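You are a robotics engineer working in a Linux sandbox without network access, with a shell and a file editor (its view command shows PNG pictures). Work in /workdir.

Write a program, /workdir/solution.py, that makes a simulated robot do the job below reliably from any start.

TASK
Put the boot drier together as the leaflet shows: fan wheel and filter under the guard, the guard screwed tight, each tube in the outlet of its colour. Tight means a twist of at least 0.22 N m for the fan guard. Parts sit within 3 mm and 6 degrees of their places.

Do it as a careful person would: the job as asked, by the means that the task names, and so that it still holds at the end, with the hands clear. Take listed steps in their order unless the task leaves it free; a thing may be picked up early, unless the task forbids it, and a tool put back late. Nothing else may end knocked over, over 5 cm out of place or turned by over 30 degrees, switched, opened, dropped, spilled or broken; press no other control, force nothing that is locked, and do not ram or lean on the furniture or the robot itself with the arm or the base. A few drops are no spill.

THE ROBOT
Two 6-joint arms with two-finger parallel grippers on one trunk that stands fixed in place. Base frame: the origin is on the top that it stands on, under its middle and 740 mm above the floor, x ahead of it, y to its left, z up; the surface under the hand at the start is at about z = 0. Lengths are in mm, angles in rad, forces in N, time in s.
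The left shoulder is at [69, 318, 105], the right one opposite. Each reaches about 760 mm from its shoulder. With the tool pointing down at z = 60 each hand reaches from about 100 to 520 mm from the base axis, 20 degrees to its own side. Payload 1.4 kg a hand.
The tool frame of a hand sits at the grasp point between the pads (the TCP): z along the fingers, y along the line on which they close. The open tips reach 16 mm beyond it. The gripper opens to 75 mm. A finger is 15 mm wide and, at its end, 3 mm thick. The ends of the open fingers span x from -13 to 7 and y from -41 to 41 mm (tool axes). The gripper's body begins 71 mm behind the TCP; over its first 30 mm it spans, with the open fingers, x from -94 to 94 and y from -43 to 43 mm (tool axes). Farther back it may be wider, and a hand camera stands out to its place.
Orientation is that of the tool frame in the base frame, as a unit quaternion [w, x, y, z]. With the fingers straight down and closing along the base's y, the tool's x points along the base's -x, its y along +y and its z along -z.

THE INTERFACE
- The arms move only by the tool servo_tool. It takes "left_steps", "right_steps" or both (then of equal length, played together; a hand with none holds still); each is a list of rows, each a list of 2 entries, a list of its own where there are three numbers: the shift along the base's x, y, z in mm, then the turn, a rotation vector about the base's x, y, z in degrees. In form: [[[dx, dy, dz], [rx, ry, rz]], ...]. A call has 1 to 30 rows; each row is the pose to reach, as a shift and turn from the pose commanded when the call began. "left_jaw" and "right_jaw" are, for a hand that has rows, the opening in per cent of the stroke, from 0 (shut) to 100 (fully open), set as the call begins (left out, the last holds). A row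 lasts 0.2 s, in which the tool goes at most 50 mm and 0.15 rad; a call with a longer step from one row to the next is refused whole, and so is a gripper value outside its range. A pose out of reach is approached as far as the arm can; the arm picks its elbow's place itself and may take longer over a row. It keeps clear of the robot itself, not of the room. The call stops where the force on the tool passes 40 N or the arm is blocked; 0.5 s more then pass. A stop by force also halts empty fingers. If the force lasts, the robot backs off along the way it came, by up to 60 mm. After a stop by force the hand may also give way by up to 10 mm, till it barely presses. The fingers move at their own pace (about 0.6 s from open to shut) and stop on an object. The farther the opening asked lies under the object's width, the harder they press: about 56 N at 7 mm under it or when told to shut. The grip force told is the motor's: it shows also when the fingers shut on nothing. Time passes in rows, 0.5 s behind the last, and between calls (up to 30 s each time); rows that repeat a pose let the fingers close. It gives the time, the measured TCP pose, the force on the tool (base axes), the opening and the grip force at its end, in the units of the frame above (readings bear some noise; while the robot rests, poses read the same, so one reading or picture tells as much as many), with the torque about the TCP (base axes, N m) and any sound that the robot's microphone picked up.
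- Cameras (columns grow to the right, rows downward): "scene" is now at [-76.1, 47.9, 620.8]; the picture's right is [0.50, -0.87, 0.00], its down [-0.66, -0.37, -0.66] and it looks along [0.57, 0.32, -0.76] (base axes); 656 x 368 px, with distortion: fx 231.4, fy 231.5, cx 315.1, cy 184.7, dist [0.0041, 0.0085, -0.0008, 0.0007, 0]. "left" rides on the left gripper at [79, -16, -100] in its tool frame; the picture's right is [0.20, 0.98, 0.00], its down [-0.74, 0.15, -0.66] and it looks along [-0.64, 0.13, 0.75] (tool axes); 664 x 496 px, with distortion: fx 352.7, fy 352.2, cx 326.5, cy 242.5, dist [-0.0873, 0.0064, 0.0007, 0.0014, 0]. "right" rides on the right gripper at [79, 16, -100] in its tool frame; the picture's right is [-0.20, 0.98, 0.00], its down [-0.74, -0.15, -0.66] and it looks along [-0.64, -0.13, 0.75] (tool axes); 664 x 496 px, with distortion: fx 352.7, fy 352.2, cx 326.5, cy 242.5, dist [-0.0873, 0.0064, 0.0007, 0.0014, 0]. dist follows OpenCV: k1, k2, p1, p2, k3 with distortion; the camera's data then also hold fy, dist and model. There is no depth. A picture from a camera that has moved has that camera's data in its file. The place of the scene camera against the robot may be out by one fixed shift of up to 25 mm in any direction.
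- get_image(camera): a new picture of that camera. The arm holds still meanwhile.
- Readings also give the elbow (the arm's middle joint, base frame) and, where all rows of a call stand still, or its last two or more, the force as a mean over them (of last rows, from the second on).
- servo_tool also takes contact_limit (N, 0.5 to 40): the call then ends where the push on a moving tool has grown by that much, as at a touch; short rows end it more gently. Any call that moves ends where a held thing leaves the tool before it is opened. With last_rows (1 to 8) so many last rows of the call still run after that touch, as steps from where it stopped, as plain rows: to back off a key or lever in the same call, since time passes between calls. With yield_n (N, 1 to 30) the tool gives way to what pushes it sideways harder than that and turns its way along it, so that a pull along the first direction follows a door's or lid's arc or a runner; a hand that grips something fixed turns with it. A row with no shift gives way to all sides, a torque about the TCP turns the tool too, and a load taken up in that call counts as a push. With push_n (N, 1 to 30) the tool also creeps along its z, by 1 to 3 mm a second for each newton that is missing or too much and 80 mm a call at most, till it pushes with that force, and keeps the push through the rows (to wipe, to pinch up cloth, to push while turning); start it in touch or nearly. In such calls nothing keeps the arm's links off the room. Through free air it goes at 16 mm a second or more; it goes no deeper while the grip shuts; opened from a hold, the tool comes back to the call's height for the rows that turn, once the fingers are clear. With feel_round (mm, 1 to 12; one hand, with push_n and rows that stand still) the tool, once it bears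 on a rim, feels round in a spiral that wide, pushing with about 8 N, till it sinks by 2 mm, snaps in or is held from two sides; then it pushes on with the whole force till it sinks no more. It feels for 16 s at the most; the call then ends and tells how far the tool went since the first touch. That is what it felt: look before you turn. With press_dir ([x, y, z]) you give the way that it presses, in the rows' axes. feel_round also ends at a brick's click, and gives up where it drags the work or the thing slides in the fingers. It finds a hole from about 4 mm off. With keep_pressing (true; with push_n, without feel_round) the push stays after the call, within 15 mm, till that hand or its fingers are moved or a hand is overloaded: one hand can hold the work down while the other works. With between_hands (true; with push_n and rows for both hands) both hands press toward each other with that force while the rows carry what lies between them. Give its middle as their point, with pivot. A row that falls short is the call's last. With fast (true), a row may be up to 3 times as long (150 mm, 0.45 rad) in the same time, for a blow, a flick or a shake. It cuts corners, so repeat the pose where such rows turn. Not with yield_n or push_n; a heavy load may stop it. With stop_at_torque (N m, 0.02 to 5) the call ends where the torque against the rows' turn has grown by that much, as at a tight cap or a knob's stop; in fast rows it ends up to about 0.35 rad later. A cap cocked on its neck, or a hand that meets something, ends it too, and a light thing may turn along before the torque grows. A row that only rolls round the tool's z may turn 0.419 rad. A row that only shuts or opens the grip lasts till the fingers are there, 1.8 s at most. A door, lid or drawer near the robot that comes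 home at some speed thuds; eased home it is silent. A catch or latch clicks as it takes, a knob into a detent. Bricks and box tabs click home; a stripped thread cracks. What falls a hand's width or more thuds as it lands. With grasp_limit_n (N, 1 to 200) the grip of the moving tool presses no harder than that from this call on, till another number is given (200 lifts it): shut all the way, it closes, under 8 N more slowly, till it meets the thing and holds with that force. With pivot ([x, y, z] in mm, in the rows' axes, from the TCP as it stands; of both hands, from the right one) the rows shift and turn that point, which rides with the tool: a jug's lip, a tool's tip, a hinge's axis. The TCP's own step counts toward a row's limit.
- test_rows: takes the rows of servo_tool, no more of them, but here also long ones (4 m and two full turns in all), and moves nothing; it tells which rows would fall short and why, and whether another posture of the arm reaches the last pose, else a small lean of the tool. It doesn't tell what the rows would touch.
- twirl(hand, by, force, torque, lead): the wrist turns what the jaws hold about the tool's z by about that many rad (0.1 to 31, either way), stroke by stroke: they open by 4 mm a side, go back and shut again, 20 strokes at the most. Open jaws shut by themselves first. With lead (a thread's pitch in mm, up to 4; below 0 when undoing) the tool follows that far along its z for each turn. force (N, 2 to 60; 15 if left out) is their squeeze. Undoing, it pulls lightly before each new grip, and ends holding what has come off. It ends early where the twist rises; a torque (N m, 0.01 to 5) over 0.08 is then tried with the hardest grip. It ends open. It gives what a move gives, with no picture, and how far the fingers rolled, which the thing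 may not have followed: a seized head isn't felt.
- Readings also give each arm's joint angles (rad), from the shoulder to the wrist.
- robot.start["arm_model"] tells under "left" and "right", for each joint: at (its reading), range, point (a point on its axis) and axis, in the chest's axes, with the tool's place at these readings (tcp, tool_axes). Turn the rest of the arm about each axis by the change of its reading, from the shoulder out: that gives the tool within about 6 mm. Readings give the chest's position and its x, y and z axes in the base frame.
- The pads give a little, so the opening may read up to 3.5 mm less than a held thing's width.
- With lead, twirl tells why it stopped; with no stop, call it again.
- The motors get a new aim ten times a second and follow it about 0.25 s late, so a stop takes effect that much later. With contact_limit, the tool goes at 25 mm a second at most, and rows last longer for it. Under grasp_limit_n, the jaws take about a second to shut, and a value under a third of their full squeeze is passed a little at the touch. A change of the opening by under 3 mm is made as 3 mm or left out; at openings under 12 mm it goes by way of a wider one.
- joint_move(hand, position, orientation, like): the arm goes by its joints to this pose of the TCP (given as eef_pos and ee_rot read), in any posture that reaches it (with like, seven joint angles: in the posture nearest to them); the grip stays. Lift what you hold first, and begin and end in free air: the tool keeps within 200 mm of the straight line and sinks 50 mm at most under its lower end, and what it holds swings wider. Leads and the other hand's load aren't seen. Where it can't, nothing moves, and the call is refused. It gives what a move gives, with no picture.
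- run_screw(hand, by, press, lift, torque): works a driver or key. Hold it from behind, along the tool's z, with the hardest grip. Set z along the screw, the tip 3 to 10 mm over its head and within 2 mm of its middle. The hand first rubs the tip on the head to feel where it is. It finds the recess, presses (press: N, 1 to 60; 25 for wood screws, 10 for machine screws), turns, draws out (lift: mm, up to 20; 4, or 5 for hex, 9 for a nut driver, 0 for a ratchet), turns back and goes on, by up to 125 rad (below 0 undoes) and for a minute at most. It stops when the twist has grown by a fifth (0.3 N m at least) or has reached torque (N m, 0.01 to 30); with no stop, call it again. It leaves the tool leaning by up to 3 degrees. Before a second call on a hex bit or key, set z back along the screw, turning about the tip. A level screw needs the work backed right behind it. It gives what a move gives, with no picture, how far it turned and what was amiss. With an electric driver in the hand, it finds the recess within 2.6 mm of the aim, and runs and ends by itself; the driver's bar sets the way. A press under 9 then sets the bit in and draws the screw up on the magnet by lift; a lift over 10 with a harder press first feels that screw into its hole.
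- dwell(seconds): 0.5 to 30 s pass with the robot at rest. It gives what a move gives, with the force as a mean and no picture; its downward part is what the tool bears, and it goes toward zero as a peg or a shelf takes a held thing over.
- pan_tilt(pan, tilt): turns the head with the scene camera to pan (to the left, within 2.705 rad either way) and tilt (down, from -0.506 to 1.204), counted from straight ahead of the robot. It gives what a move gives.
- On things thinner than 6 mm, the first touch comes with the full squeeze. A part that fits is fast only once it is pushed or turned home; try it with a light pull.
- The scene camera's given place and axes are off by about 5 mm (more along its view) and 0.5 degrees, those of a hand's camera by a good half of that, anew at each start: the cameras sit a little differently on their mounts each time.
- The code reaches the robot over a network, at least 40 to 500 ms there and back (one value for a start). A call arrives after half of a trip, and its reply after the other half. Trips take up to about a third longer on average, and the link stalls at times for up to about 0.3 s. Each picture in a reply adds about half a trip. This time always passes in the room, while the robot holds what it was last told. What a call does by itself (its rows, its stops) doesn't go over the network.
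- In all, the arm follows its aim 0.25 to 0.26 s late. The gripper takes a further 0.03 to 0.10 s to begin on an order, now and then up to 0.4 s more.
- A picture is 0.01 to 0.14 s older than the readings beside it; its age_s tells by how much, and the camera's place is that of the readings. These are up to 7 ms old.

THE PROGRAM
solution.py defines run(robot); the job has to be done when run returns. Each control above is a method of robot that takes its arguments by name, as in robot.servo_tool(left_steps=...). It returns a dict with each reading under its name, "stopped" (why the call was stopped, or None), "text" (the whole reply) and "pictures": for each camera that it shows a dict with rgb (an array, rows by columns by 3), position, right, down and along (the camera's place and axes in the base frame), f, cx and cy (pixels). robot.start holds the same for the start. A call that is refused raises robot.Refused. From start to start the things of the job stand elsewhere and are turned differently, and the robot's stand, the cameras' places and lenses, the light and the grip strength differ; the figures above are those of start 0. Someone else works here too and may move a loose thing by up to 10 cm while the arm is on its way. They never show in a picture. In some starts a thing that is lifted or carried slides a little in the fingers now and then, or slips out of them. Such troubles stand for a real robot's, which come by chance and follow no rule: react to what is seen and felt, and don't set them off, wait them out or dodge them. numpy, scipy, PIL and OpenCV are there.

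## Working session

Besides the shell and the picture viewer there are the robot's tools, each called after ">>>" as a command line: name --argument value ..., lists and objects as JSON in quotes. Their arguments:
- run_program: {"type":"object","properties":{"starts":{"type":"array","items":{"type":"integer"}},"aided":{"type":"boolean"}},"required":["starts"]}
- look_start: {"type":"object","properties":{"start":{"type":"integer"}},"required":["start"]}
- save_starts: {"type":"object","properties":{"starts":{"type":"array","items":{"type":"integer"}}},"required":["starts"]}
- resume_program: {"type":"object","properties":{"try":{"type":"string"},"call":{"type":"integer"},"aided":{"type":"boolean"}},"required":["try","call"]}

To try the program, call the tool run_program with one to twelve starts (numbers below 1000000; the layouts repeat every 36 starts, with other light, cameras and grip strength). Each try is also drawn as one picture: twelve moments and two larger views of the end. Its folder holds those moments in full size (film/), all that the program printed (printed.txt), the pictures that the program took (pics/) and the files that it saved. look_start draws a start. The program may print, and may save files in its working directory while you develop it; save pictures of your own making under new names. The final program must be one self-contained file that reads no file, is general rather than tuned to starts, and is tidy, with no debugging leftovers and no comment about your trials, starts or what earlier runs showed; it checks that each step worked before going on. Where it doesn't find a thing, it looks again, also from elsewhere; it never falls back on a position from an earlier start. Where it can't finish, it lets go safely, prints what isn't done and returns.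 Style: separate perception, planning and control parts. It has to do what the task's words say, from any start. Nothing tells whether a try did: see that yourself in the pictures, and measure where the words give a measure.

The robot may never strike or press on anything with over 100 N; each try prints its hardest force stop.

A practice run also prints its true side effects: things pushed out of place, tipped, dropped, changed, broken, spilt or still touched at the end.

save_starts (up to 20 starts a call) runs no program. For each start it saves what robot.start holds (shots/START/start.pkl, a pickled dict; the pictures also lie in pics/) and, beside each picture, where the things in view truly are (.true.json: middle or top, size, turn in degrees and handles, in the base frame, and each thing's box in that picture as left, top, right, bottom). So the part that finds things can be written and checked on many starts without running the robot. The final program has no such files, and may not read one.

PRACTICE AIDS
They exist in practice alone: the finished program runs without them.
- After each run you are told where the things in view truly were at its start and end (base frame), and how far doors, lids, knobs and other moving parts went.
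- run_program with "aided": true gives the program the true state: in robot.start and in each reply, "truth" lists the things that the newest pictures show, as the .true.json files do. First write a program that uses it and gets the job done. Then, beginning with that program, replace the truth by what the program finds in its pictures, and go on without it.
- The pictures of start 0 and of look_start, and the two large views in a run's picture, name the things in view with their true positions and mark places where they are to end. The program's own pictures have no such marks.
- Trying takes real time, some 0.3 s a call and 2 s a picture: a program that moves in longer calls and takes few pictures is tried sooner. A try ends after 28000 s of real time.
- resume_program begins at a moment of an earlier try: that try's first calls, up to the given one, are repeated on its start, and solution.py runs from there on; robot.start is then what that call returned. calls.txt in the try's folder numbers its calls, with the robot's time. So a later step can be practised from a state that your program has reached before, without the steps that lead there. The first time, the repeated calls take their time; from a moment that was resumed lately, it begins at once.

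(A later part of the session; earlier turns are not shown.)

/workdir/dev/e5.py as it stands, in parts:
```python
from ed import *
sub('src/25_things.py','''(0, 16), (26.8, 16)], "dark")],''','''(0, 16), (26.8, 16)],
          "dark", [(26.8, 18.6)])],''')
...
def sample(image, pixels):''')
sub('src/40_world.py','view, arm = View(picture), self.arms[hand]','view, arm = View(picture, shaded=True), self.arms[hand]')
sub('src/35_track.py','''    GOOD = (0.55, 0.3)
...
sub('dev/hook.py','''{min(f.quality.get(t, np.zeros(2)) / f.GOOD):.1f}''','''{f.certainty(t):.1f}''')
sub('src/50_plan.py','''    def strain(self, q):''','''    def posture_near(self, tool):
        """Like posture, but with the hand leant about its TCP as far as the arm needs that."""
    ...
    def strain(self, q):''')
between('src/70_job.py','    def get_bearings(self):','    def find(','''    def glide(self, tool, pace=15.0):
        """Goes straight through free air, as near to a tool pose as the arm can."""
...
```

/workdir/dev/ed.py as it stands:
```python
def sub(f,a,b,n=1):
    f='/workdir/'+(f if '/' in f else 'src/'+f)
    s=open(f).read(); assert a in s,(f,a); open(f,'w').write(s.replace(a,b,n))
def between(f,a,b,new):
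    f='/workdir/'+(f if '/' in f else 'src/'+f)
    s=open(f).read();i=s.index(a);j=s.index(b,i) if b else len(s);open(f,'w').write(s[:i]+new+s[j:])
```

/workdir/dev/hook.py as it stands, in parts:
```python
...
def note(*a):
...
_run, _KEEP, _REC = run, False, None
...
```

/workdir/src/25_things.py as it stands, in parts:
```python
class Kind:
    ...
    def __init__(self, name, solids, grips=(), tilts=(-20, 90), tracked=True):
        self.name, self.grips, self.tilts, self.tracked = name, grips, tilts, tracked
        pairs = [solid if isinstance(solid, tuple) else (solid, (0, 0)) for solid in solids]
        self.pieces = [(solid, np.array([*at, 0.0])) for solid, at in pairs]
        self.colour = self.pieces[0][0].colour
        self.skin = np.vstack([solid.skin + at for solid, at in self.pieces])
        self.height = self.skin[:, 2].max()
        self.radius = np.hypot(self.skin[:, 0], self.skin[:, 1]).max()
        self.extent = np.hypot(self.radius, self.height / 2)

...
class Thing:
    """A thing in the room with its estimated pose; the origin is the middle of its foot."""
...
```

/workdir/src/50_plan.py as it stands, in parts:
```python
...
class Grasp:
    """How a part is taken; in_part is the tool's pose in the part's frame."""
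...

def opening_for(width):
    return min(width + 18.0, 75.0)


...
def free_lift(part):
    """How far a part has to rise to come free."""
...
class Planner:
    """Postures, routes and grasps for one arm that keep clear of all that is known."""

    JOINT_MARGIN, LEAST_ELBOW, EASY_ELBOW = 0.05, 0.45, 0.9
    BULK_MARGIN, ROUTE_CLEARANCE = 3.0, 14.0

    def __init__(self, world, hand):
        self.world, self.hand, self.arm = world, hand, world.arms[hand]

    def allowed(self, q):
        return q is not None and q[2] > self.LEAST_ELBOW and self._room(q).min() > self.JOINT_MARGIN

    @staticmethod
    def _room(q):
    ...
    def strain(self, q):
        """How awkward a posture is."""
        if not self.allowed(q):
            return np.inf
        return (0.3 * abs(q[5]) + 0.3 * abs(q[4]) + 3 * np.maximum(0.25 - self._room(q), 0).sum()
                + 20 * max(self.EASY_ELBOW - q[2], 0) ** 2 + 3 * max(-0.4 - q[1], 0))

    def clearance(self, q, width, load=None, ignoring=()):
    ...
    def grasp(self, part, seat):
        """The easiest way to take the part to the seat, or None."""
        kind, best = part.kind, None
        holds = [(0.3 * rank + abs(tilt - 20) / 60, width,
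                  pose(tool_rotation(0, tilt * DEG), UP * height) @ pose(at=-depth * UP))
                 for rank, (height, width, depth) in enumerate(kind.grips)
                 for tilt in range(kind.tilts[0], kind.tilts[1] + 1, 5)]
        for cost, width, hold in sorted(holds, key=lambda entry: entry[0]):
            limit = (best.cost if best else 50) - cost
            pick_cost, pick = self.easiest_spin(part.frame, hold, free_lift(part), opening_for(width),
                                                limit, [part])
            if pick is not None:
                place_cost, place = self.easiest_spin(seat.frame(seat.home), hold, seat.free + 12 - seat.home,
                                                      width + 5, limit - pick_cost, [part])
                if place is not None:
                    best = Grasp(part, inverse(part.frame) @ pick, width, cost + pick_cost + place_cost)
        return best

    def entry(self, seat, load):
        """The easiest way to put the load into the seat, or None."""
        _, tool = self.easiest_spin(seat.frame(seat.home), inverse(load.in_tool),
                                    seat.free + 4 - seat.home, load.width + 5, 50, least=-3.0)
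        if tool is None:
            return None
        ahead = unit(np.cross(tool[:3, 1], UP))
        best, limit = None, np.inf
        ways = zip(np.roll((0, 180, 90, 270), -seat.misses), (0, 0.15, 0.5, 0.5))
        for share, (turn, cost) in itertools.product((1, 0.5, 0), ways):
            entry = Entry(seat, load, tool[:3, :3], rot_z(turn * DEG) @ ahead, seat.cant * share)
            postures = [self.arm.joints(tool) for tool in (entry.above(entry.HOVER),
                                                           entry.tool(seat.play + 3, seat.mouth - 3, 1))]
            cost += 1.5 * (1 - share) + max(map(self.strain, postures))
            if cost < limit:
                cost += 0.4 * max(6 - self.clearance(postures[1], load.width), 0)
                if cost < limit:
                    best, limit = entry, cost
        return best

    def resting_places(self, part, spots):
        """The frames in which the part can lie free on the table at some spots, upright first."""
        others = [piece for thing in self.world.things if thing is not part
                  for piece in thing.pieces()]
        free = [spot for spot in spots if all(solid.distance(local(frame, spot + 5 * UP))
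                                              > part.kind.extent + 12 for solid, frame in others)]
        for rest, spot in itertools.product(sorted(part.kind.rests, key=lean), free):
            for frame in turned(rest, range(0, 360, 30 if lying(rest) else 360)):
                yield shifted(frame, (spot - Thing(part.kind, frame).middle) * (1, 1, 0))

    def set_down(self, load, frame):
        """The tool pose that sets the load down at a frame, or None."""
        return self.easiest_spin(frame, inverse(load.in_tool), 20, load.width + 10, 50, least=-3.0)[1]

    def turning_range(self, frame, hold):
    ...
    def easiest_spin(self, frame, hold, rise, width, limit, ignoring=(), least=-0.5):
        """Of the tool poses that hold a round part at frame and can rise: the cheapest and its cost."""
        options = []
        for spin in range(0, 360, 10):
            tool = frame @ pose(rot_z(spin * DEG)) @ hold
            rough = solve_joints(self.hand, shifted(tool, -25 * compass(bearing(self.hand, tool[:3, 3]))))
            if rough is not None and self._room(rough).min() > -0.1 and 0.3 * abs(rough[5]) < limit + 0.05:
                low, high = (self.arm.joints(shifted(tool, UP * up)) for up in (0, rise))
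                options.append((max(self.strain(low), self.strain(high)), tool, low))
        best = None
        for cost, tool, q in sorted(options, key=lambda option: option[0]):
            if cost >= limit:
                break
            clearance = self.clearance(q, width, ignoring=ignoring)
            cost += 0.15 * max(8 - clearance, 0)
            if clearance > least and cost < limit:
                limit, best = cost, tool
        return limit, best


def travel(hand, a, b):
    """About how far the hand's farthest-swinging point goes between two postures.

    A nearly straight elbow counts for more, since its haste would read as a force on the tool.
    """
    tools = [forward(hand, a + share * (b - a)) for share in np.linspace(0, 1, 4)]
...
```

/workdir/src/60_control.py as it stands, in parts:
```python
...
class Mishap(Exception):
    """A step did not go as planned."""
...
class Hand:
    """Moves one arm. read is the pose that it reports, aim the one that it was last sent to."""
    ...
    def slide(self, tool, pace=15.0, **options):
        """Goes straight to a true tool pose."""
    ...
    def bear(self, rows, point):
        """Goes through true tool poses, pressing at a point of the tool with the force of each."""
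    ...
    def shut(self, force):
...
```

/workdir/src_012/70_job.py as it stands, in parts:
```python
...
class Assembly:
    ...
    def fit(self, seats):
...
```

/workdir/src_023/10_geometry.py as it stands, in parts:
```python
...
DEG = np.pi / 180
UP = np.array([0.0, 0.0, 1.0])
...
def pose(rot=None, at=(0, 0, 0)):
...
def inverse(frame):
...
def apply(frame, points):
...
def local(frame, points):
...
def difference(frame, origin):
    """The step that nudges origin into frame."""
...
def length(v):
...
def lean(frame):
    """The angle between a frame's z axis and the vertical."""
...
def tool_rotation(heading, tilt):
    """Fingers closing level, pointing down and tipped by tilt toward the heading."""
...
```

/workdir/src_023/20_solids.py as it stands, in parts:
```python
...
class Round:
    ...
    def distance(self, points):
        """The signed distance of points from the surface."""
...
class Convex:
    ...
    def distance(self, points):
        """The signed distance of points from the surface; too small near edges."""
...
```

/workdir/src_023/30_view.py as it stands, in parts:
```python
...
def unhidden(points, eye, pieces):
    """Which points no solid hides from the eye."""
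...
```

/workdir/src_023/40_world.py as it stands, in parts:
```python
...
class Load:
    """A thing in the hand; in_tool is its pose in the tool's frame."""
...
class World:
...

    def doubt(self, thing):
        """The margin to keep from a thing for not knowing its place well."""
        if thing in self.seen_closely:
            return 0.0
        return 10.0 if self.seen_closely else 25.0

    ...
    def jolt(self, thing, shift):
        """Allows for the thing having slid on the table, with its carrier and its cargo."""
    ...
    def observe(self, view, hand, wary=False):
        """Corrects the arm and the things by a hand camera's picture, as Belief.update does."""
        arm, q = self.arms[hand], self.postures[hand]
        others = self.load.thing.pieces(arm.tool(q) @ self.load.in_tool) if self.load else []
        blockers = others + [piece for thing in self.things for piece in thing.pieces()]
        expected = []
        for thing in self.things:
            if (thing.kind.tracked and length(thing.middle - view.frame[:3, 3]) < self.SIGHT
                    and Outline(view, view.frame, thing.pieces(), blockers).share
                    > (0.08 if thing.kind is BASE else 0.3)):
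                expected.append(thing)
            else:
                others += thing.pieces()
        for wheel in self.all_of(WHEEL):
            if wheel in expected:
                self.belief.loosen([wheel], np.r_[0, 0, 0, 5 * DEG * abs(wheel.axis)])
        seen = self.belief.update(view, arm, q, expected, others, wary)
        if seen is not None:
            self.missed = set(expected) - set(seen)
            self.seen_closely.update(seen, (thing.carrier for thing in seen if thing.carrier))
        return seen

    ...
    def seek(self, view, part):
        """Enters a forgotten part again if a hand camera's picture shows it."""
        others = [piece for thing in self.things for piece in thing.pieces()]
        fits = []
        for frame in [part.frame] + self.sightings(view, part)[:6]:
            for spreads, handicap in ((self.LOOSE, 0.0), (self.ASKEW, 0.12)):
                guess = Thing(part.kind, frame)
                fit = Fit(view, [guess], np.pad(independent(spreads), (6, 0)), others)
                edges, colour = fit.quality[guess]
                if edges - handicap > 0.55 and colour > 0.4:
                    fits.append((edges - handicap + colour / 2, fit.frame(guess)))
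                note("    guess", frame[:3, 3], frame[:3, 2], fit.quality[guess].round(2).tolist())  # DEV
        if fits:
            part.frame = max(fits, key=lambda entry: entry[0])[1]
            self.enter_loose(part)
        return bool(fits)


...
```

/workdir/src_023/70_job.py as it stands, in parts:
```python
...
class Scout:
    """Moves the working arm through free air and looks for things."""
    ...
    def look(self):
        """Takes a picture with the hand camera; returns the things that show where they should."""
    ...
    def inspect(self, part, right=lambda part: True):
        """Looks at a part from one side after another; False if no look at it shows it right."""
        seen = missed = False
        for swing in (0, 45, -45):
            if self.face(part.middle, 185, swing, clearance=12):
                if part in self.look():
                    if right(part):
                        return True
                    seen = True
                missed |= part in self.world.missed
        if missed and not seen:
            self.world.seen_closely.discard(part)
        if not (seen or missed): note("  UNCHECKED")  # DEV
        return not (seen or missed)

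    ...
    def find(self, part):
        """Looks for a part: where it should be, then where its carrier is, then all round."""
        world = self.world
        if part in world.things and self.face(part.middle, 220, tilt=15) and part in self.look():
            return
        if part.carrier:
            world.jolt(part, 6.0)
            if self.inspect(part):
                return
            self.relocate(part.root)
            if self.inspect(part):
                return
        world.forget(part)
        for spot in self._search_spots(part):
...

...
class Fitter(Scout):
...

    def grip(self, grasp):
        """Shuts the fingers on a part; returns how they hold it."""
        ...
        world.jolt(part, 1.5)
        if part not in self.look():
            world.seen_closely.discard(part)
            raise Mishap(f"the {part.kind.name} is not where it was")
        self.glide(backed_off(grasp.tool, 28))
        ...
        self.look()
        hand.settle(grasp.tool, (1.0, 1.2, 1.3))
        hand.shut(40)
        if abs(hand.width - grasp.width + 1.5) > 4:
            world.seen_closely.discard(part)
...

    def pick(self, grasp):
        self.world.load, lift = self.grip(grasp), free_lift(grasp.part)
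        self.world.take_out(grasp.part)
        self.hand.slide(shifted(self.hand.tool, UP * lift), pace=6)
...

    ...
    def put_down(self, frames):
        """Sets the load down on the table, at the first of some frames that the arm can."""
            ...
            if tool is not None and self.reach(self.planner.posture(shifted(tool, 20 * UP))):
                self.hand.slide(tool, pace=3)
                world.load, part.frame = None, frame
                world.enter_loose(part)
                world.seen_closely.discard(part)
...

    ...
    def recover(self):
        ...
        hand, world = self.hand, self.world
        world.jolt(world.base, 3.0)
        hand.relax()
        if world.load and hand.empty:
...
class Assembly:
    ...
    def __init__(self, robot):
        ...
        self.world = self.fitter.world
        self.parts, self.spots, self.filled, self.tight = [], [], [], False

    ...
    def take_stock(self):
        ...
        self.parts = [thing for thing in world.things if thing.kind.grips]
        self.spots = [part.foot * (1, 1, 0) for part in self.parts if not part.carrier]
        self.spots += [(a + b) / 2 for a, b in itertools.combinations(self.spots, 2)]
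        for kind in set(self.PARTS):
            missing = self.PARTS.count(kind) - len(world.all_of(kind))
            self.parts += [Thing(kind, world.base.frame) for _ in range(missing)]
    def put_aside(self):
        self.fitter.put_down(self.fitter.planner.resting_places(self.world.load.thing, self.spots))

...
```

```bash
cd /workdir && cat src/30_view.py
```

```text
# ======================================================================================
# Perception: pictures
# ======================================================================================


# Colours are told by log(red / green), log(blue / green) and log(green), each less the table's.
HUES = {"red": (6, 24, 0.3), "orange": (-36, 20, 0.45), "yellow": (-80, 17, 0.42),
        "green": (-162, 35, 0.2), "blue": (132, 26, 0.42)}
SHADES = {"dark": ((-0.06, 0.12), 0.24, -9.0, -0.5), "grey": ((-0.09, 0.21), 0.15, -0.7, 0.15),
          "white": ((-0.07, 0.15), 0.13, 0.03, 9.0), "wood": ((0.17, -0.25), 0.17, -1.2, 0.1),
          "print": ((-0.07, 0.21), 0.165, -2.0, 9.0)}


def ramp(value, soft):
    return np.clip(0.5 + value / soft, 0, 1)


class View:
    """One picture with its lens; frame is the camera's estimated pose.

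    In a shaded view, things may lie in the hand's shadow.
    """

    def __init__(self, picture, shaded=False):
        self.rgb, self.shaded = picture["rgb"], shaded
        self.focal = np.array([picture["f"], picture.get("fy", picture["f"])])
        self.centre = np.array([picture["cx"], picture["cy"]])
        self.distortion = np.array(picture.get("dist", np.zeros(5)), float)
        u, _, v = np.linalg.svd(np.column_stack([picture[k] for k in ("right", "down", "along")]))
        self.told = self.frame = pose(u @ v, picture["position"])
        self.size = np.array(self.rgb.shape[1::-1])
        self.covered = np.zeros(self.rgb.shape[:2], np.uint8)
        self.smooth = cv2.GaussianBlur(self.rgb.astype(np.float32), (0, 0), 0.7)
        self.linear = cv2.GaussianBlur(128 * (self.rgb / np.float32(128)) ** 2.2, (0, 0), 0.7)
        self.table_colour = np.array([140.0, 125.0, 97.0])
        self._likeness = {}

    def project(self, points, frame=None):
        p = local(self.frame if frame is None else frame, points)
        depth = np.maximum(p[..., 2], 1.0)
        x, y = p[..., 0] / depth, p[..., 1] / depth
        rr = np.minimum(x * x + y * y, 3.0)
        k1, k2, p1, p2, k3 = self.distortion
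        gain = 1 + rr * (k1 + rr * (k2 + rr * k3)) + 2 * np.clip(p1 * y + p2 * x, -0.1, 0.1)
        return np.stack([x * gain + p2 * rr, y * gain + p1 * rr], -1) * self.focal + self.centre

    def on_level(self, pixels, height, frame=None):
        """Where the rays through the pixels meet a level plane."""
        frame = self.frame if frame is None else frame
        lens = np.array([[self.focal[0], 0, self.centre[0]], [0, self.focal[1], self.centre[1]],
                         [0, 0, 1]])
        flat = cv2.undistortPoints(np.array(pixels, float).reshape(-1, 1, 2), lens, self.distortion)
        rays = np.c_[flat[:, 0], np.ones(len(flat))] @ frame[:3, :3].T
        return frame[:3, 3] + rays * (height - frame[2, 3]) / rays[:, 2:].clip(max=-1e-3)

    def cover(self, corners, margin):
        """Marks the hull of some points as taken, so that nothing is sought there."""
        pixels = self.project(corners).clip(-5000, 5000).astype(np.int32)
        hull = cv2.convexHull(pixels)
        cv2.fillConvexPoly(self.covered, hull, 1)
        cv2.polylines(self.covered, [hull], True, 1, 2 * margin + 1)

    def cover_things(self, things):
        for thing in things:
            for solid, frame in thing.pieces():
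                self.cover(apply(frame, solid.corners), 1)

    def shows(self, pixels):
        inside = ((pixels > 3) & (pixels < self.size - 4)).all(-1)
        at = np.where(inside[..., None], pixels + 0.5, 0).astype(int)
        return inside & (self.covered[at[..., 1], at[..., 0]] == 0)

    def balance(self, table_pixels):
        """Takes the table's colour from those of the pixels that can be table."""
        pixels = table_pixels[self.shows(table_pixels)]
        if len(pixels) < 30:
            return
        colours = sample(self.smooth, pixels[None])[0] + 1
        red, blue = np.log(colours[:, [0, 2]] / colours[:, 1:2]).T
        beige = (abs(red - 0.12) < 0.14) & (abs(blue + 0.26) < 0.15) & (colours[:, 1] > 70)
        if beige.sum() >= 30:
            self.table_colour = np.median(colours[beige], 0)
            self._likeness = {}

    def likeness(self, colour):
        """For each pixel, from 0 to 1, how well it has the named colour."""
        if colour not in self._likeness:
            logs = np.log((self.smooth + 8) / (self.table_colour + 8).astype(np.float32))
            red, blue, light = logs[..., 0] - logs[..., 1], logs[..., 2] - logs[..., 1], logs[..., 1]
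            if colour in HUES:
                hue, width, least = HUES[colour]
                off = abs((np.degrees(np.arctan2(blue, red)) - hue + 180) % 360 - 180)
                like = ramp(width - off, 12) * ramp(np.hypot(red, blue) - least, 0.2)
            else:
                tint, width, low, high = SHADES[colour]
                if self.shaded and colour in ("grey", "white"):
                    width, low = width + 0.08, low - 0.6
                like = (ramp(width - np.hypot(red - tint[0], blue - tint[1]), 0.08)
                        * ramp(np.minimum(light - low, high - light), 0.2))
            if colour == "print":
                inked = (cv2.morphologyEx(light, cv2.MORPH_BLACKHAT, np.ones((7, 7))) > 0.15) * like
                like = like * ramp(cv2.blur(inked, (41, 41)) - 0.03, 0.03)
            self._likeness[colour] = like.astype(np.float32)
        return self._likeness[colour]

    def gradients(self):
        """The products xx, xy and yy of the relative colour gradients."""
        level = 8 * (cv2.blur(self.smooth.mean(2), (7, 7)) + 40)[..., None]
        gx, gy = (cv2.Sobel(self.smooth, cv2.CV_32F, *order) / level for order in ((1, 0), (0, 1)))
        return np.dstack([(gx * gx).sum(2), (gx * gy).sum(2), (gy * gy).sum(2)])

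    def edginess(self, pixels, normals):
        """From 0 to 1, how clearly an edge with that normal runs through each pixel."""
        xx, xy, yy = np.moveaxis(sample(self.gradients, pixels), -1, 0)
        across = xx * normals[..., 0] ** 2 + 2 * xy * normals.prod(-1) + yy * normals[..., 1] ** 2
        clear = np.sqrt(np.maximum(across - 5 * (xx + yy - across), 0))
        return clear / (clear + 0.06)

    def edges_near(self, pixels, normals, reach):
        """The offset along each normal of the likeliest edge, and its contrast."""
        steps = np.arange(-reach - 1, reach + 1.01, 0.5)
        line = pixels[:, None] + normals[:, None] * steps[:, None]
        across = normals[:, None, ::-1] * [-1.2, 1.2]
        colours = sum(sample(self.linear, line + k * across) for k in (-1, 0, 1)) / 3
        slope = np.linalg.norm(colours[:, 2:] - colours[:, :-2], axis=2)
        before, here, after, steps = slope[:, :-2], slope[:, 1:-1], slope[:, 2:], steps[2:-2]
        contrast = (here >= np.maximum(before, after)) * here / (2.9 * colours[:, 2:-2].mean(2) + 20)
        merit = np.sqrt(contrast) * np.exp(-0.5 * (steps / reach) ** 2)
        best = np.arange(len(pixels)), merit.argmax(1)
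        bend = np.minimum(before[best] - 2 * here[best] + after[best], -1e-9)
        offset = steps[best[1]] + 0.25 * (before[best] - after[best]) / bend
        return offset * (merit[best] > 0), contrast[best]


def merged(views):
    """Of views from one place the first, with each pixel from where it is farthest from cover."""
    view = views[0]
    room = [cv2.distanceTransform(1 - other.covered, cv2.DIST_L2, 3).clip(max=25) for other in views]
    for k, other in enumerate(views):
        taken = np.argmax(room, axis=0) == k
        view.smooth[taken], view.linear[taken] = other.smooth[taken], other.linear[taken]
        view.covered &= other.covered
    return view


def sample(image, pixels):
    """The image at a two-dimensional array of pixels."""
    return cv2.remap(image, pixels.astype(np.float32), None, cv2.INTER_LINEAR,
                     borderMode=cv2.BORDER_REPLICATE)


def unhidden(points, eye, pieces):
    """Which points no solid hides from the eye."""
    free = np.ones(len(points), bool)
    way = unit(points - eye)
    for solid, frame in pieces:
        middle = apply(frame, solid.middle) - eye
        near = free & (middle @ middle - (way @ middle) ** 2 < solid.extent ** 2)
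        if near.any():
            free[near] = ~solid.hides(local(frame, points[near]), local(frame, eye))
    return free


class Outline:
    """The visible contour of some solids in a view: points, pixels and picture normals."""

    def __init__(self, view, camera, pieces, blockers):
        eye = camera[:3, 3]
        points, tangents = [], []
        for solid, frame in pieces:
            own_eye = local(frame, eye)
            spacing = max(3 * length(own_eye - solid.middle) / view.focal[0], solid.extent / 30)
            p, t = solid.outline(own_eye, min(spacing, solid.extent / 6))
            points.append(apply(frame, p))
            tangents.append(t @ frame[:3, :3].T)
        points, tangents = np.vstack(points), np.vstack(tangents)
        pixels = view.project(points, camera)
        keep = view.shows(pixels)
        keep[keep] = unhidden(points[keep], eye, blockers)
        self.share = keep.mean()
        self.points, self.pixels = points[keep], pixels[keep]
        along = unit(view.project(self.points + 0.1 * tangents[keep], camera) - self.pixels)
        self.normals = along[:, ::-1] * [-1, 1]
```

```bash
cd /workdir/dev && cat > e.py <<'E'
from ed import *
P='50_plan.py';J='70_job.py'
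sub(P,'''        self.world, self.hand, self.arm = world, hand, world.arms[hand]
''','''        self.world, self.hand, self.arm = world, hand, world.arms[hand]
        self.spots, self.troubles = [], []
''')
sub(P,'''    """Postures, routes and grasps for one arm that keep clear of all that is known."""
''','''    """Postures, routes and grasps for one arm that keep clear of all that is known.

    spots are places on the table to put things down; troubles are postures that led to a mishap.
    """
''')
sub(P,"+ 3 * max(-0.4 - q[1], 0))","""+ 3 * max(-0.4 - q[1], 0)
                + sum(max(1 - 3 * length(q - bad), 0) for bad in self.troubles))""")
sub(P,'''def opening_for(width):''','''def hold_at(height, tilt, depth):
    """The tool's pose in a part's frame that takes it at a height, depth beyond the TCP."""
    return pose(tool_rotation(0, tilt * DEG), UP * height) @ pose(at=-depth * UP)


def opening_for(width):''')
sub(P,'''width,
                  pose(tool_rotation(0, tilt * DEG), UP * height) @ pose(at=-depth * UP))''','''width, hold_at(height, tilt, depth))''')
sub(P,'''    def entry(self, seat, load):''','''    def regrasp(self, part, seat):
        """For a part that lies badly: a grasp, and a better frame on the table to bring it to."""
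        width, grasps = 2 * part.kind.radius, []
        for tilt, depth in itertools.product(range(-180, 180, 10), (6, 10.5)):
            cost, tool = self.easiest_spin(part.frame, hold_at(part.kind.waist, tilt, depth),
                                           free_lift(part), opening_for(width), 50, [part])
            if tool is not None:
                grasps.append(Grasp(part, inverse(part.frame) @ tool, width, cost + depth / 5))
        grasps.sort(key=lambda grasp: grasp.cost)
        for frame in self.resting_places(part) if grasps else ():
            if lean(frame) < lean(part.frame) - 0.5 or self.grasp(Thing(part.kind, frame), seat):
                for grasp in grasps:
                    if self.set_down(Load(part, inverse(grasp.in_part), width), frame) is not None:
                        return grasp, frame
        return None, None

    def entry(self, seat, load):''')
sub(P,'''    def resting_places(self, part, spots):
        """The frames in which the part can lie free on the table at some spots, upright first."""''','''    def resting_places(self, part):
        """The frames in which the part can lie free on the table, upright first."""''')
sub(P,'''        free = [spot for spot in spots if all(solid.distance(local(frame, spot + 5 * UP))
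                                              > part.kind.extent + 12 for solid, frame in others)]
        for rest, spot in itertools.product(sorted(part.kind.rests, key=lean), free):
''','''
        def room(spot):
            return min(solid.distance(local(frame, spot + 5 * UP)) for solid, frame in others)

        free = sorted((spot for spot in self.spots if room(spot) > part.kind.extent + 12), key=room)
        for rest, spot in itertools.product(sorted(part.kind.rests, key=lean), free[::-1]):
''')
sub(P,'''        return self.easiest_spin(frame, inverse(load.in_tool), 20, load.width + 10, 50, least=-3.0)[1]''',
'''        return self.easiest_spin(frame, inverse(load.in_tool), 20, load.width + 10, 50,
                                 [load.thing], -3.0 if self.world.load else 0.0)[1]''')
sub(P,'''            cost += 0.15 * max(8 - clearance, 0)
''','''            cost += 0.15 * max(8 - clearance, 0)
            if clearance > least and cost < limit and self._blinded(tool, ignoring):
                cost += 1
''')
sub(P,'''        return limit, best

''','''        return limit, best

    def _blinded(self, tool, ignoring):
        """Whether a thing stands between the hand camera and the fingertips."""
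        pieces = self.world.pieces(ignoring)
        return not unhidden(tool[None, :3, 3], (tool @ self.arm.mount)[:3, 3], pieces)[0]

''')
sub(P,'''        others = [piece for thing in self.world.things if thing is not part
                  for piece in thing.pieces()]
''','''        others = self.world.pieces([part])
''')
W='40_world.py'
sub(W,'''    def doubt(self, thing):''','''    def pieces(self, ignoring=()):
        return [piece for thing in self.things if thing not in ignoring for piece in thing.pieces()]

    def doubt(self, thing):''')
sub(W,"blockers = others + [piece for thing in self.things for piece in thing.pieces()]","blockers = others + self.pieces()")
sub(W,'''        others = [piece for thing in self.things for piece in thing.pieces()]
        fits = []
''','''        others, fits = self.pieces(), []
''')
sub(W,"fits.append((edges - handicap + colour / 2, fit.frame(guess)))","fits.append((edges - handicap + colour / 2 - lean(frame) / 50, fit.frame(guess)))")
sub('25_things.py','''        self.radius = np.hypot(self.skin[:, 0], self.skin[:, 1]).max()
''','''        radii = np.hypot(self.skin[:, 0], self.skin[:, 1])
        self.radius, self.waist = radii.max(), self.skin[radii > radii.max() - 1, 2].mean()
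''')
between(J,'''        world = self.world
        for part in parts:
            if part not in world.things or''','''    def grip(self, grasp):''','''        world, planner = self.world, self.planner
        for _ in range(4):
            for part in parts:
                if part not in world.things or part not in world.seen_closely:
                    self.find(part)
            grasps = [grasp for grasp in (planner.grasp(part, seat) for part in parts) if grasp]
            if grasps:
                return self.pick(min(grasps, key=lambda grasp: grasp.cost))
            grasp, frame = planner.regrasp(parts[0], seat)
            if grasp is None:
                break
            note("  regrasp to", frame[:3, 3], frame[:3, 2])  # DEV
            self.pick(grasp)
            self.put_down([frame])
        world.seen_closely.difference_update(parts)
        raise Mishap(f"the hand cannot get at the {seat.kind.name}")

''')
sub(J,'''    def pick(self, grasp):
''','''    def pick(self, grasp):
        note("==", grasp.part.kind.name, "cost", grasp.cost, "tilt", 180 - lean(grasp.in_part) / DEG, "h", grasp.in_part[2, 3])  # DEV
''')
sub(J,'''        if part not in self.look():
            world.seen_closely.discard(part)
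''','''        self.look()
        if part in world.missed:
            world.seen_closely.discard(part)
''')
sub(J,'''        hand.shut(40)
        if abs(hand.width''','''        if length(difference(hand.tool, grasp.tool)[:3]) > 8:
            raise Mishap(f"the arm stops short of the {part.kind.name}")
        hand.shut(40)
        if abs(hand.width''')
sub(J,'''                self.hand.slide(tool, pace=3)
''','''                self.hand.slide(tool, pace=3)
                self.hand.bear([(tool, -force * UP) for force in (1, 2, 2, 1)], world.load.foot)
''')
sub(J,'''        world.jolt(world.base, 3.0)
''','''        self.planner.troubles.append(hand.q)
        world.jolt(world.base, 3.0)
''')
sub(J,"self.parts, self.spots, self.filled, self.tight = [], [], [], False","self.parts, self.filled, self.tight = [], [], False")
sub(J,'''        self.spots = [part.foot * (1, 1, 0) for part in self.parts if not part.carrier]
        self.spots += [(a + b) / 2 for a, b in itertools.combinations(self.spots, 2)]
''','''        spots = [part.foot * (1, 1, 0) for part in self.parts if not part.carrier]
        self.fitter.planner.spots = [(a + b) / 2 for a, b
                                     in itertools.combinations_with_replacement(spots, 2)]
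''')
sub(J,"resting_places(self.world.load.thing, self.spots)","resting_places(self.world.load.thing)")
E
python e.py && cat > drop.py <<'E'

# ---------------------------------------------------------------- drop injection (development)
_DROP_P, _dropped, _drng = 0.3, {}, None
_servo = Hand.servo
def _ds(s, aims, width=None, **o):
    global _drng
    if _drng is None: _drng = np.random.default_rng(int(abs(sum(s.robot.start["left_contact_force"]) * 1e3 + s.robot.start["pictures"]["scene"]["f"] * 1e4)))
    load = _JOB.world.load
    if load and load.thing not in _dropped:
        _dropped[load.thing] = (0 if _drng.random() < 0.15 else 1) if _drng.random() < _DROP_P else -1
    if load and _dropped[load.thing] >= 0 and len(aims) > 2:
        _dropped[load.thing] -= 1
        if _dropped[load.thing] < 0:
            _servo(s, aims[:_drng.integers(2, len(aims) + 1)], width, **o)
            w = s.width; note("  DROP", load.thing.kind.name, apply(s.tool, load.foot))
            _servo(s, [s.aim], min(w + 12, 75)); _servo(s, [s.aim], 0.0)
            raise Mishap("the held thing has left the tool")
    _servo(s, aims, width, **o)
Hand.servo = _ds
_find = Scout.find
def _df(s, part):
    try: _find(s, part)
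    finally:
        for _, _, r in _REC.log[::-1][:12]:
            T = [(t["centre"], t["tilt"]) for t in r.get("truth", []) if t["name"] == part.kind.name]
            if T: note("  truth", *T, "est", part.middle, lean(part.frame) / DEG); break
Scout.find = _df
E
cd .. && python build.py dev/drop.py
```

```text
2481 lines
```

>>> run_program --starts '[101,103,105,107,97,76]' --aided true

```text
start 101: the program ran to its end; ended at 360 s after 213 calls; force stops 0; side effects: none; picture: runs/025_start101/film.png
truly, at the start (base frame, mm): fan wheel middle [420.0, 376.0, 10.0], turned -116.0 degrees; air filter middle [354.0, 334.0, 6.0], turned -142.0 degrees; charcoal pot middle [435.0, 485.0, 15.0], turned -156.0 degrees; charcoal pot middle [233.0, 210.0, 15.0], turned -163.0 degrees; glove tube middle [678.0, 416.0, 45.0], turned -133.0 degrees; glove nozzle middle [151.0, 155.0, 42.0], turned -170.0 degrees; boot tube middle [736.0, 361.0, 60.0], turned -133.0 degrees; boot nozzle middle [165.0, 76.0, 37.0], turned -170.0 degrees; boot tube middle [688.0, 310.0, 60.0], turned -133.0 degrees; boot nozzle middle [96.0, 64.0, 37.0], turned -170.0 degrees; glove tube middle [630.0, 365.0, 45.0], turned -133.0 degrees; glove nozzle middle [82.0, 143.0, 42.0], turned -170.0 degrees; fan guard middle [289.0, 260.0, 10.0], turned -144.0 degrees; blower base middle [431.0, 233.0, 35.0], turned -135.0 degrees; leaflet middle [529.0, -24.0, 133.0], turned -126.0 degrees; tube board middle [683.0, 363.0, 11.0], turned -133.0 degrees
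truly, at the end (base frame, mm): air filter middle [432.0, 233.0, 72.0], turned -158.0 degrees; charcoal pot middle [435.0, 485.0, 15.0], turned -156.0 degrees; charcoal pot middle [233.0, 210.0, 15.0], turned -163.0 degrees; glove tube middle [678.0, 416.0, 45.0], turned -133.0 degrees; glove nozzle middle [151.0, 155.0, 42.0], turned -170.0 degrees; boot tube middle [736.0, 361.0, 60.0], turned -133.0 degrees; boot nozzle middle [165.0, 76.0, 37.0], turned -170.0 degrees; boot tube middle [688.0, 310.0, 60.0], turned -133.0 degrees; boot nozzle middle [96.0, 64.0, 37.0], turned -170.0 degrees; glove tube middle [630.0, 365.0, 45.0], turned -133.0 degrees; glove nozzle middle [82.0, 143.0, 42.0], turned -170.0 degrees; fan guard middle [327.0, 343.0, 29.0], turned 90.0 degrees; leaflet middle [529.0, -24.0, 133.0], turned -126.0 degrees; blower base middle [431.0, 233.0, 35.0], turned -135.0 degrees; nozzle holder middle [124.0, 109.0, 11.0], turned -170.0 degrees
Stopped because the hand cannot get at the fan guard. Not done: fan guard, charcoal pot, charcoal pot, glove tube, glove tube, boot tube, boot tube, glove nozzle, glove nozzle, boot nozzle, boot nozzle, tightening the guard.
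calls 214 mishaps {'held thing has left the tool': 2, 'hand cannot get at the fan guard': 6}

start 103: the program ran to its end; ended at 511 s after 255 calls; force stops 0; side effects: none; picture: runs/025_start103/film.png
truly, at the start (base frame, mm): fan wheel middle [433.0, 402.0, 10.0], turned -168.0 degrees; air filter middle [335.0, 305.0, 6.0], turned -135.0 degrees; charcoal pot middle [388.0, 452.0, 15.0], turned -134.0 degrees; charcoal pot middle [193.0, 142.0, 15.0], turned -130.0 degrees; glove tube middle [588.0, 517.0, 45.0], turned -109.0 degrees; glove nozzle middle [260.0, 27.0, 42.0], turned -105.0 degrees; boot tube middle [664.0, 491.0, 60.0], turned -109.0 degrees; boot nozzle middle [337.0, 6.0, 37.0], turned -105.0 degrees; boot tube middle [641.0, 425.0, 60.0], turned -109.0 degrees; boot nozzle middle [319.0, -61.0, 37.0], turned -105.0 degrees; glove tube middle [566.0, 450.0, 45.0], turned -109.0 degrees; glove nozzle middle [242.0, -41.0, 42.0], turned -105.0 degrees; fan guard middle [266.0, 258.0, 10.0], turned -105.0 degrees; nozzle holder middle [289.0, -17.0, 11.0], turned -105.0 degrees
truly, at the end (base frame, mm): air filter middle [429.0, 234.0, 73.0], turned -153.0 degrees; charcoal pot middle [388.0, 452.0, 15.0], turned -134.0 degrees; charcoal pot middle [193.0, 142.0, 15.0], turned -130.0 degrees; glove tube middle [588.0, 517.0, 45.0], turned -109.0 degrees; glove nozzle middle [260.0, 27.0, 42.0], turned -105.0 degrees; boot tube middle [664.0, 491.0, 60.0], turned -109.0 degrees; boot nozzle middle [337.0, 6.0, 37.0], turned -105.0 degrees; boot tube middle [641.0, 425.0, 60.0], turned -109.0 degrees; boot nozzle middle [319.0, -61.0, 37.0], turned -105.0 degrees; glove tube middle [566.0, 450.0, 45.0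], turned -109.0 degrees; glove nozzle middle [242.0, -41.0, 42.0], turned -105.0 degrees; fan guard middle [266.0, 258.0, 10.0], turned -105.0 degrees; nozzle holder middle [289.0, -17.0, 11.0], turned -105.0 degrees; blower base middle [431.0, 233.0, 35.0], turned -135.0 degrees; leaflet middle [672.0, 132.0, 133.0], turned -116.0 degrees
Stopped because the hand cannot get at the air filter. Not done: air filter, fan guard, charcoal pot, charcoal pot, glove tube, glove tube, boot tube, boot tube, glove nozzle, glove nozzle, boot nozzle, boot nozzle, tightening the guard.
calls 256 mishaps {'held thing has left the tool': 1, 'air filter is nowhere to be seen': 1, 'hand cannot get at the air filter': 5}

start 105: the program ran to its end; ended at 380 s after 259 calls; force stops 0; side effects: airer base is still touched; airer filter is still touched; picture: runs/025_start105/film.png
truly, at the start (base frame, mm): fan wheel middle [332.0, 403.0, 10.0], turned -142.0 degrees; air filter middle [344.0, 313.0, 6.0], turned -123.0 degrees; charcoal pot middle [370.0, 443.0, 15.0], turned -159.0 degrees; charcoal pot middle [192.0, 195.0, 15.0], turned -115.0 degrees; glove tube middle [522.0, 615.0, 45.0], turned -118.0 degrees; glove nozzle middle [230.0, 74.0, 42.0], turned -156.0 degrees; boot tube middle [592.0, 578.0, 60.0], turned -118.0 degrees; boot nozzle middle [263.0, 1.0, 37.0], turned -156.0 degrees; boot tube middle [560.0, 516.0, 60.0], turned -118.0 degrees; boot nozzle middle [199.0, -28.0, 37.0], turned -156.0 degrees; glove tube middle [489.0, 553.0, 45.0], turned -118.0 degrees; glove nozzle middle [166.0, 45.0, 42.0], turned -156.0 degrees; fan guard middle [270.0, 273.0, 10.0], turned -135.0 degrees; leaflet middle [540.0, -27.0, 133.0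], turned -140.0 degrees; tube board middle [541.0, 565.0, 11.0], turned -118.0 degrees; nozzle holder middle [214.0, 23.0, 11.0], turned -156.0 degrees
truly, at the end (base frame, mm): fan wheel middle [323.0, 240.0, 130.0], turned -171.0 degrees; air filter middle [320.0, 241.0, 150.0], turned -151.0 degrees; charcoal pot middle [370.0, 443.0, 15.0], turned -159.0 degrees; charcoal pot middle [192.0, 195.0, 15.0], turned -115.0 degrees; glove nozzle middle [230.0, 74.0, 42.0], turned -156.0 degrees; boot tube middle [592.0, 578.0, 60.0], turned -118.0 degrees; boot nozzle middle [263.0, 1.0, 37.0], turned -156.0 degrees; boot tube middle [560.0, 516.0, 60.0], turned -118.0 degrees; boot nozzle middle [199.0, -28.0, 37.0], turned -156.0 degrees; glove tube middle [489.0, 553.0, 45.0], turned -118.0 degrees; glove nozzle middle [166.0, 45.0, 42.0], turned -156.0 degrees; fan guard middle [262.0, 289.0, 10.0], turned -125.0 degrees; blower base middle [326.0, 240.0, 110.0], turned -154.0 degrees; nozzle holder middle [214.0, 23.0, 11.0], turned -156.0 degrees; leaflet middle [540.0, -27.0, 133.0], turned -140.0 degrees; tube board middle [541.0, 565.0, 11.0], turned -118.0 degrees
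Stopped because the blower base is not where it was. Not done: air filter, fan guard, charcoal pot, charcoal pot, glove tube, glove tube, boot tube, boot tube, glove nozzle, glove nozzle, boot nozzle, boot nozzle, tightening the guard.
The hand could not be cleared because there is no room to put the air filter down.
calls 260 mishaps {'held thing has left the tool': 2, 'air filter is not where it was': 3, 've was refused: row 1 steps farther than a row': 1, 'blower base is not where it was': 2, 'e is no room to put the air filter down': 7}

start 107: the program ran to its end; ended at 1685 s after 899 calls; force stops 0; side effects: none; picture: runs/025_start107/film.png
truly, at the start (base frame, mm): fan wheel middle [462.0, 420.0, 10.0], turned -136.0 degrees; air filter middle [318.0, 360.0, 6.0], turned -112.0 degrees; charcoal pot middle [592.0, 406.0, 15.0], turned -157.0 degrees; charcoal pot middle [243.0, 328.0, 15.0], turned -167.0 degrees; glove tube middle [613.0, 580.0, 45.0], turned -138.0 degrees; glove nozzle middle [219.0, 79.0, 42.0], turned -170.0 degrees; boot tube middle [667.0, 521.0, 60.0], turned -138.0 degrees; boot nozzle middle [233.0, 0.0, 37.0], turned -170.0 degrees; boot tube middle [615.0, 474.0, 60.0], turned -138.0 degrees; boot nozzle middle [164.0, -12.0, 37.0], turned -170.0 degrees; glove tube middle [561.0, 533.0, 45.0], turned -138.0 degrees; glove nozzle middle [150.0, 67.0, 42.0], turned -170.0 degrees; fan guard middle [274.0, 246.0, 10.0], turned -120.0 degrees; nozzle holder middle [192.0, 33.0, 11.0], turned -170.0 degrees; tube board middle [614.0, 527.0, 11.0], turned -138.0 degrees
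truly, at the end (base frame, mm): air filter middle [432.0, 234.0, 72.0], turned -143.0 degrees; charcoal pot middle [332.0, 180.0, 60.0], turned 14.0 degrees; charcoal pot middle [485.0, 333.0, 60.0], turned 165.0 degrees; glove tube middle [549.0, 314.0, 80.0], turned -157.0 degrees; glove nozzle middle [489.0, -46.0, 14.0], turned 61.0 degrees; boot tube middle [396.0, 161.0, 95.0], turned 176.0 degrees; boot nozzle middle [233.0, 1.0, 37.0], turned -170.0 degrees; boot tube middle [505.0, 269.0, 95.0], turned -165.0 degrees; boot nozzle middle [164.0, -12.0, 37.0], turned -170.0 degrees; glove tube middle [351.0, 116.0, 80.0], turned 0.0 degrees; glove nozzle middle [557.0, 368.0, 14.0], turned 108.0 degrees; fan guard middle [431.0, 233.0, 71.0], turned -105.0 degrees; blower base middle [431.0, 233.0, 35.0], turned -135.0 degrees; nozzle holder middle [192.0, 34.0, 11.0], turned -170.0 degrees; leaflet middle [664.0, 140.0, 133.0], turned -137.0 degrees
Stopped because the glove nozzle is nowhere to be seen. Not done: glove nozzle, glove nozzle, boot nozzle, boot nozzle.
calls 900 mishaps {'fan wheel is not where it was': 1, 'held thing has left the tool': 5, 'arm finds no free way': 2, 'glove nozzle is nowhere to be seen': 3}

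start 97: the program ran to its end; ended at 1061 s after 584 calls; force stops 0; side effects: none; picture: runs/025_start97/film.png
truly, at the start (base frame, mm): fan wheel middle [222.0, -203.0, 10.0], turned -66.0 degrees; air filter middle [321.0, -293.0, 6.0], turned -34.0 degrees; charcoal pot middle [267.0, -38.0, 15.0], turned -38.0 degrees; charcoal pot middle [483.0, -425.0, 15.0], turned -66.0 degrees; glove tube middle [156.0, 70.0, 45.0], turned -35.0 degrees; glove nozzle middle [648.0, -388.0, 42.0], turned -47.0 degrees; boot tube middle [201.0, 136.0, 60.0], turned -35.0 degrees; boot nozzle middle [706.0, -334.0, 37.0], turned -47.0 degrees; boot tube middle [259.0, 96.0, 60.0], turned -35.0 degrees; boot nozzle middle [754.0, -386.0, 37.0], turned -47.0 degrees; glove tube middle [213.0, 30.0, 45.0], turned -35.0 degrees; glove nozzle middle [695.0, -440.0, 42.0], turned -47.0 degrees; fan guard middle [365.0, -362.0, 10.0], turned -47.0 degrees; blower base middle [403.0, -205.0, 35.0], turned -45.0 degrees; tube board middle [207.0, 83.0, 11.0], turned -35.0 degrees; leaflet middle [600.0, 69.0, 133.0], turned -42.0 degrees
truly, at the end (base frame, mm): air filter middle [404.0, -205.0, 72.0], turned -22.0 degrees; charcoal pot middle [456.0, -305.0, 60.0], turned -80.0 degrees; charcoal pot middle [303.0, -152.0, 60.0], turned -18.0 degrees; glove tube middle [520.0, -286.0, 80.0], turned -104.0 degrees; glove nozzle middle [323.0, -87.0, 135.0], turned -4.0 degrees; boot tube middle [476.0, -241.0, 95.0], turned -104.0 degrees; boot nozzle middle [706.0, -334.0, 37.0], turned -48.0 degrees; boot tube middle [367.0, -133.0, 95.0], turned -75.0 degrees; boot nozzle middle [754.0, -386.0, 37.0], turned -48.0 degrees; glove tube middle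 [323.0, -87.0, 80.0], turned -67.0 degrees; glove nozzle middle [366.0, -359.0, 14.0], turned -13.0 degrees; fan guard middle [403.0, -205.0, 71.0], turned -39.0 degrees; tube board middle [207.0, 83.0, 11.0], turned -35.0 degrees; leaflet middle [600.0, 69.0, 133.0], turned -42.0 degrees; blower base middle [403.0, -205.0, 35.0], turned -45.0 degrees
Stopped because the glove nozzle is not where it was. Not done: glove nozzle, boot nozzle, boot nozzle.
calls 585 mishaps {'fan wheel is not where it was': 1, 'held thing has left the tool': 1, 'glove nozzle is nowhere to be seen': 1, 'glove nozzle is not where it was': 5}

start 76: the program ran to its end; ended at 860 s after 472 calls; force stops 0; side effects: none; picture: runs/025_start76/film.png
truly, at the start (base frame, mm): fan wheel middle [234.0, -161.0, 10.0], turned -55.0 degrees; air filter middle [284.0, -245.0, 6.0], turned -67.0 degrees; charcoal pot middle [156.0, -149.0, 15.0], turned -27.0 degrees; charcoal pot middle [310.0, -362.0, 15.0], turned -11.0 degrees; glove tube middle [162.0, 68.0, 45.0], turned -42.0 degrees; glove nozzle middle [633.0, -332.0, 42.0], turned -61.0 degrees; boot tube middle [215.0, 128.0, 60.0], turned -42.0 degrees; boot nozzle middle [704.0, -294.0, 37.0], turned -61.0 degrees; boot tube middle [267.0, 81.0, 60.0], turned -42.0 degrees; boot nozzle middle [737.0, -355.0, 37.0], turned -61.0 degrees; glove tube middle [214.0, 22.0, 45.0], turned -42.0 degrees; glove nozzle middle [667.0, -393.0, 42.0], turned -61.0 degrees; fan guard middle [357.0, -294.0, 10.0], turned -50.0 degrees; blower base middle [403.0, -134.0, 35.0], turned -45.0 degrees; tube board middle [215.0, 75.0, 11.0], turned -42.0 degrees; nozzle holder middle [685.0, -344.0, 11.0], turned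 -61.0 degrees
truly, at the end (base frame, mm): air filter middle [403.0, -134.0, 72.0], turned -51.0 degrees; charcoal pot middle [455.0, -234.0, 60.0], turned -71.0 degrees; charcoal pot middle [303.0, -81.0, 60.0], turned 53.0 degrees; glove tube middle [323.0, -16.0, 80.0], turned -80.0 degrees; glove nozzle middle [324.0, -16.0, 135.0], turned -15.0 degrees; boot tube middle [368.0, -61.0, 95.0], turned -87.0 degrees; boot nozzle middle [368.0, -61.0, 160.0], turned -25.0 degrees; boot tube middle [476.0, -170.0, 95.0], turned -89.0 degrees; boot nozzle middle [477.0, -170.0, 160.0], turned -25.0 degrees; glove tube middle [520.0, -215.0, 80.0], turned -95.0 degrees; glove nozzle middle [520.0, -215.0, 135.0], turned -35.0 degrees; fan guard middle [403.0, -134.0, 71.0], turned -68.0 degrees; tube board middle [214.0, 75.0, 11.0], turned -42.0 degrees; blower base middle [403.0, -134.0, 35.0], turned -45.0 degrees; leaflet middle [557.0, 82.0, 133.0], turned -55.0 degrees
calls 473 mishaps {'held thing has left the tool': 1, 'fan guard stays on the rim': 1}
```

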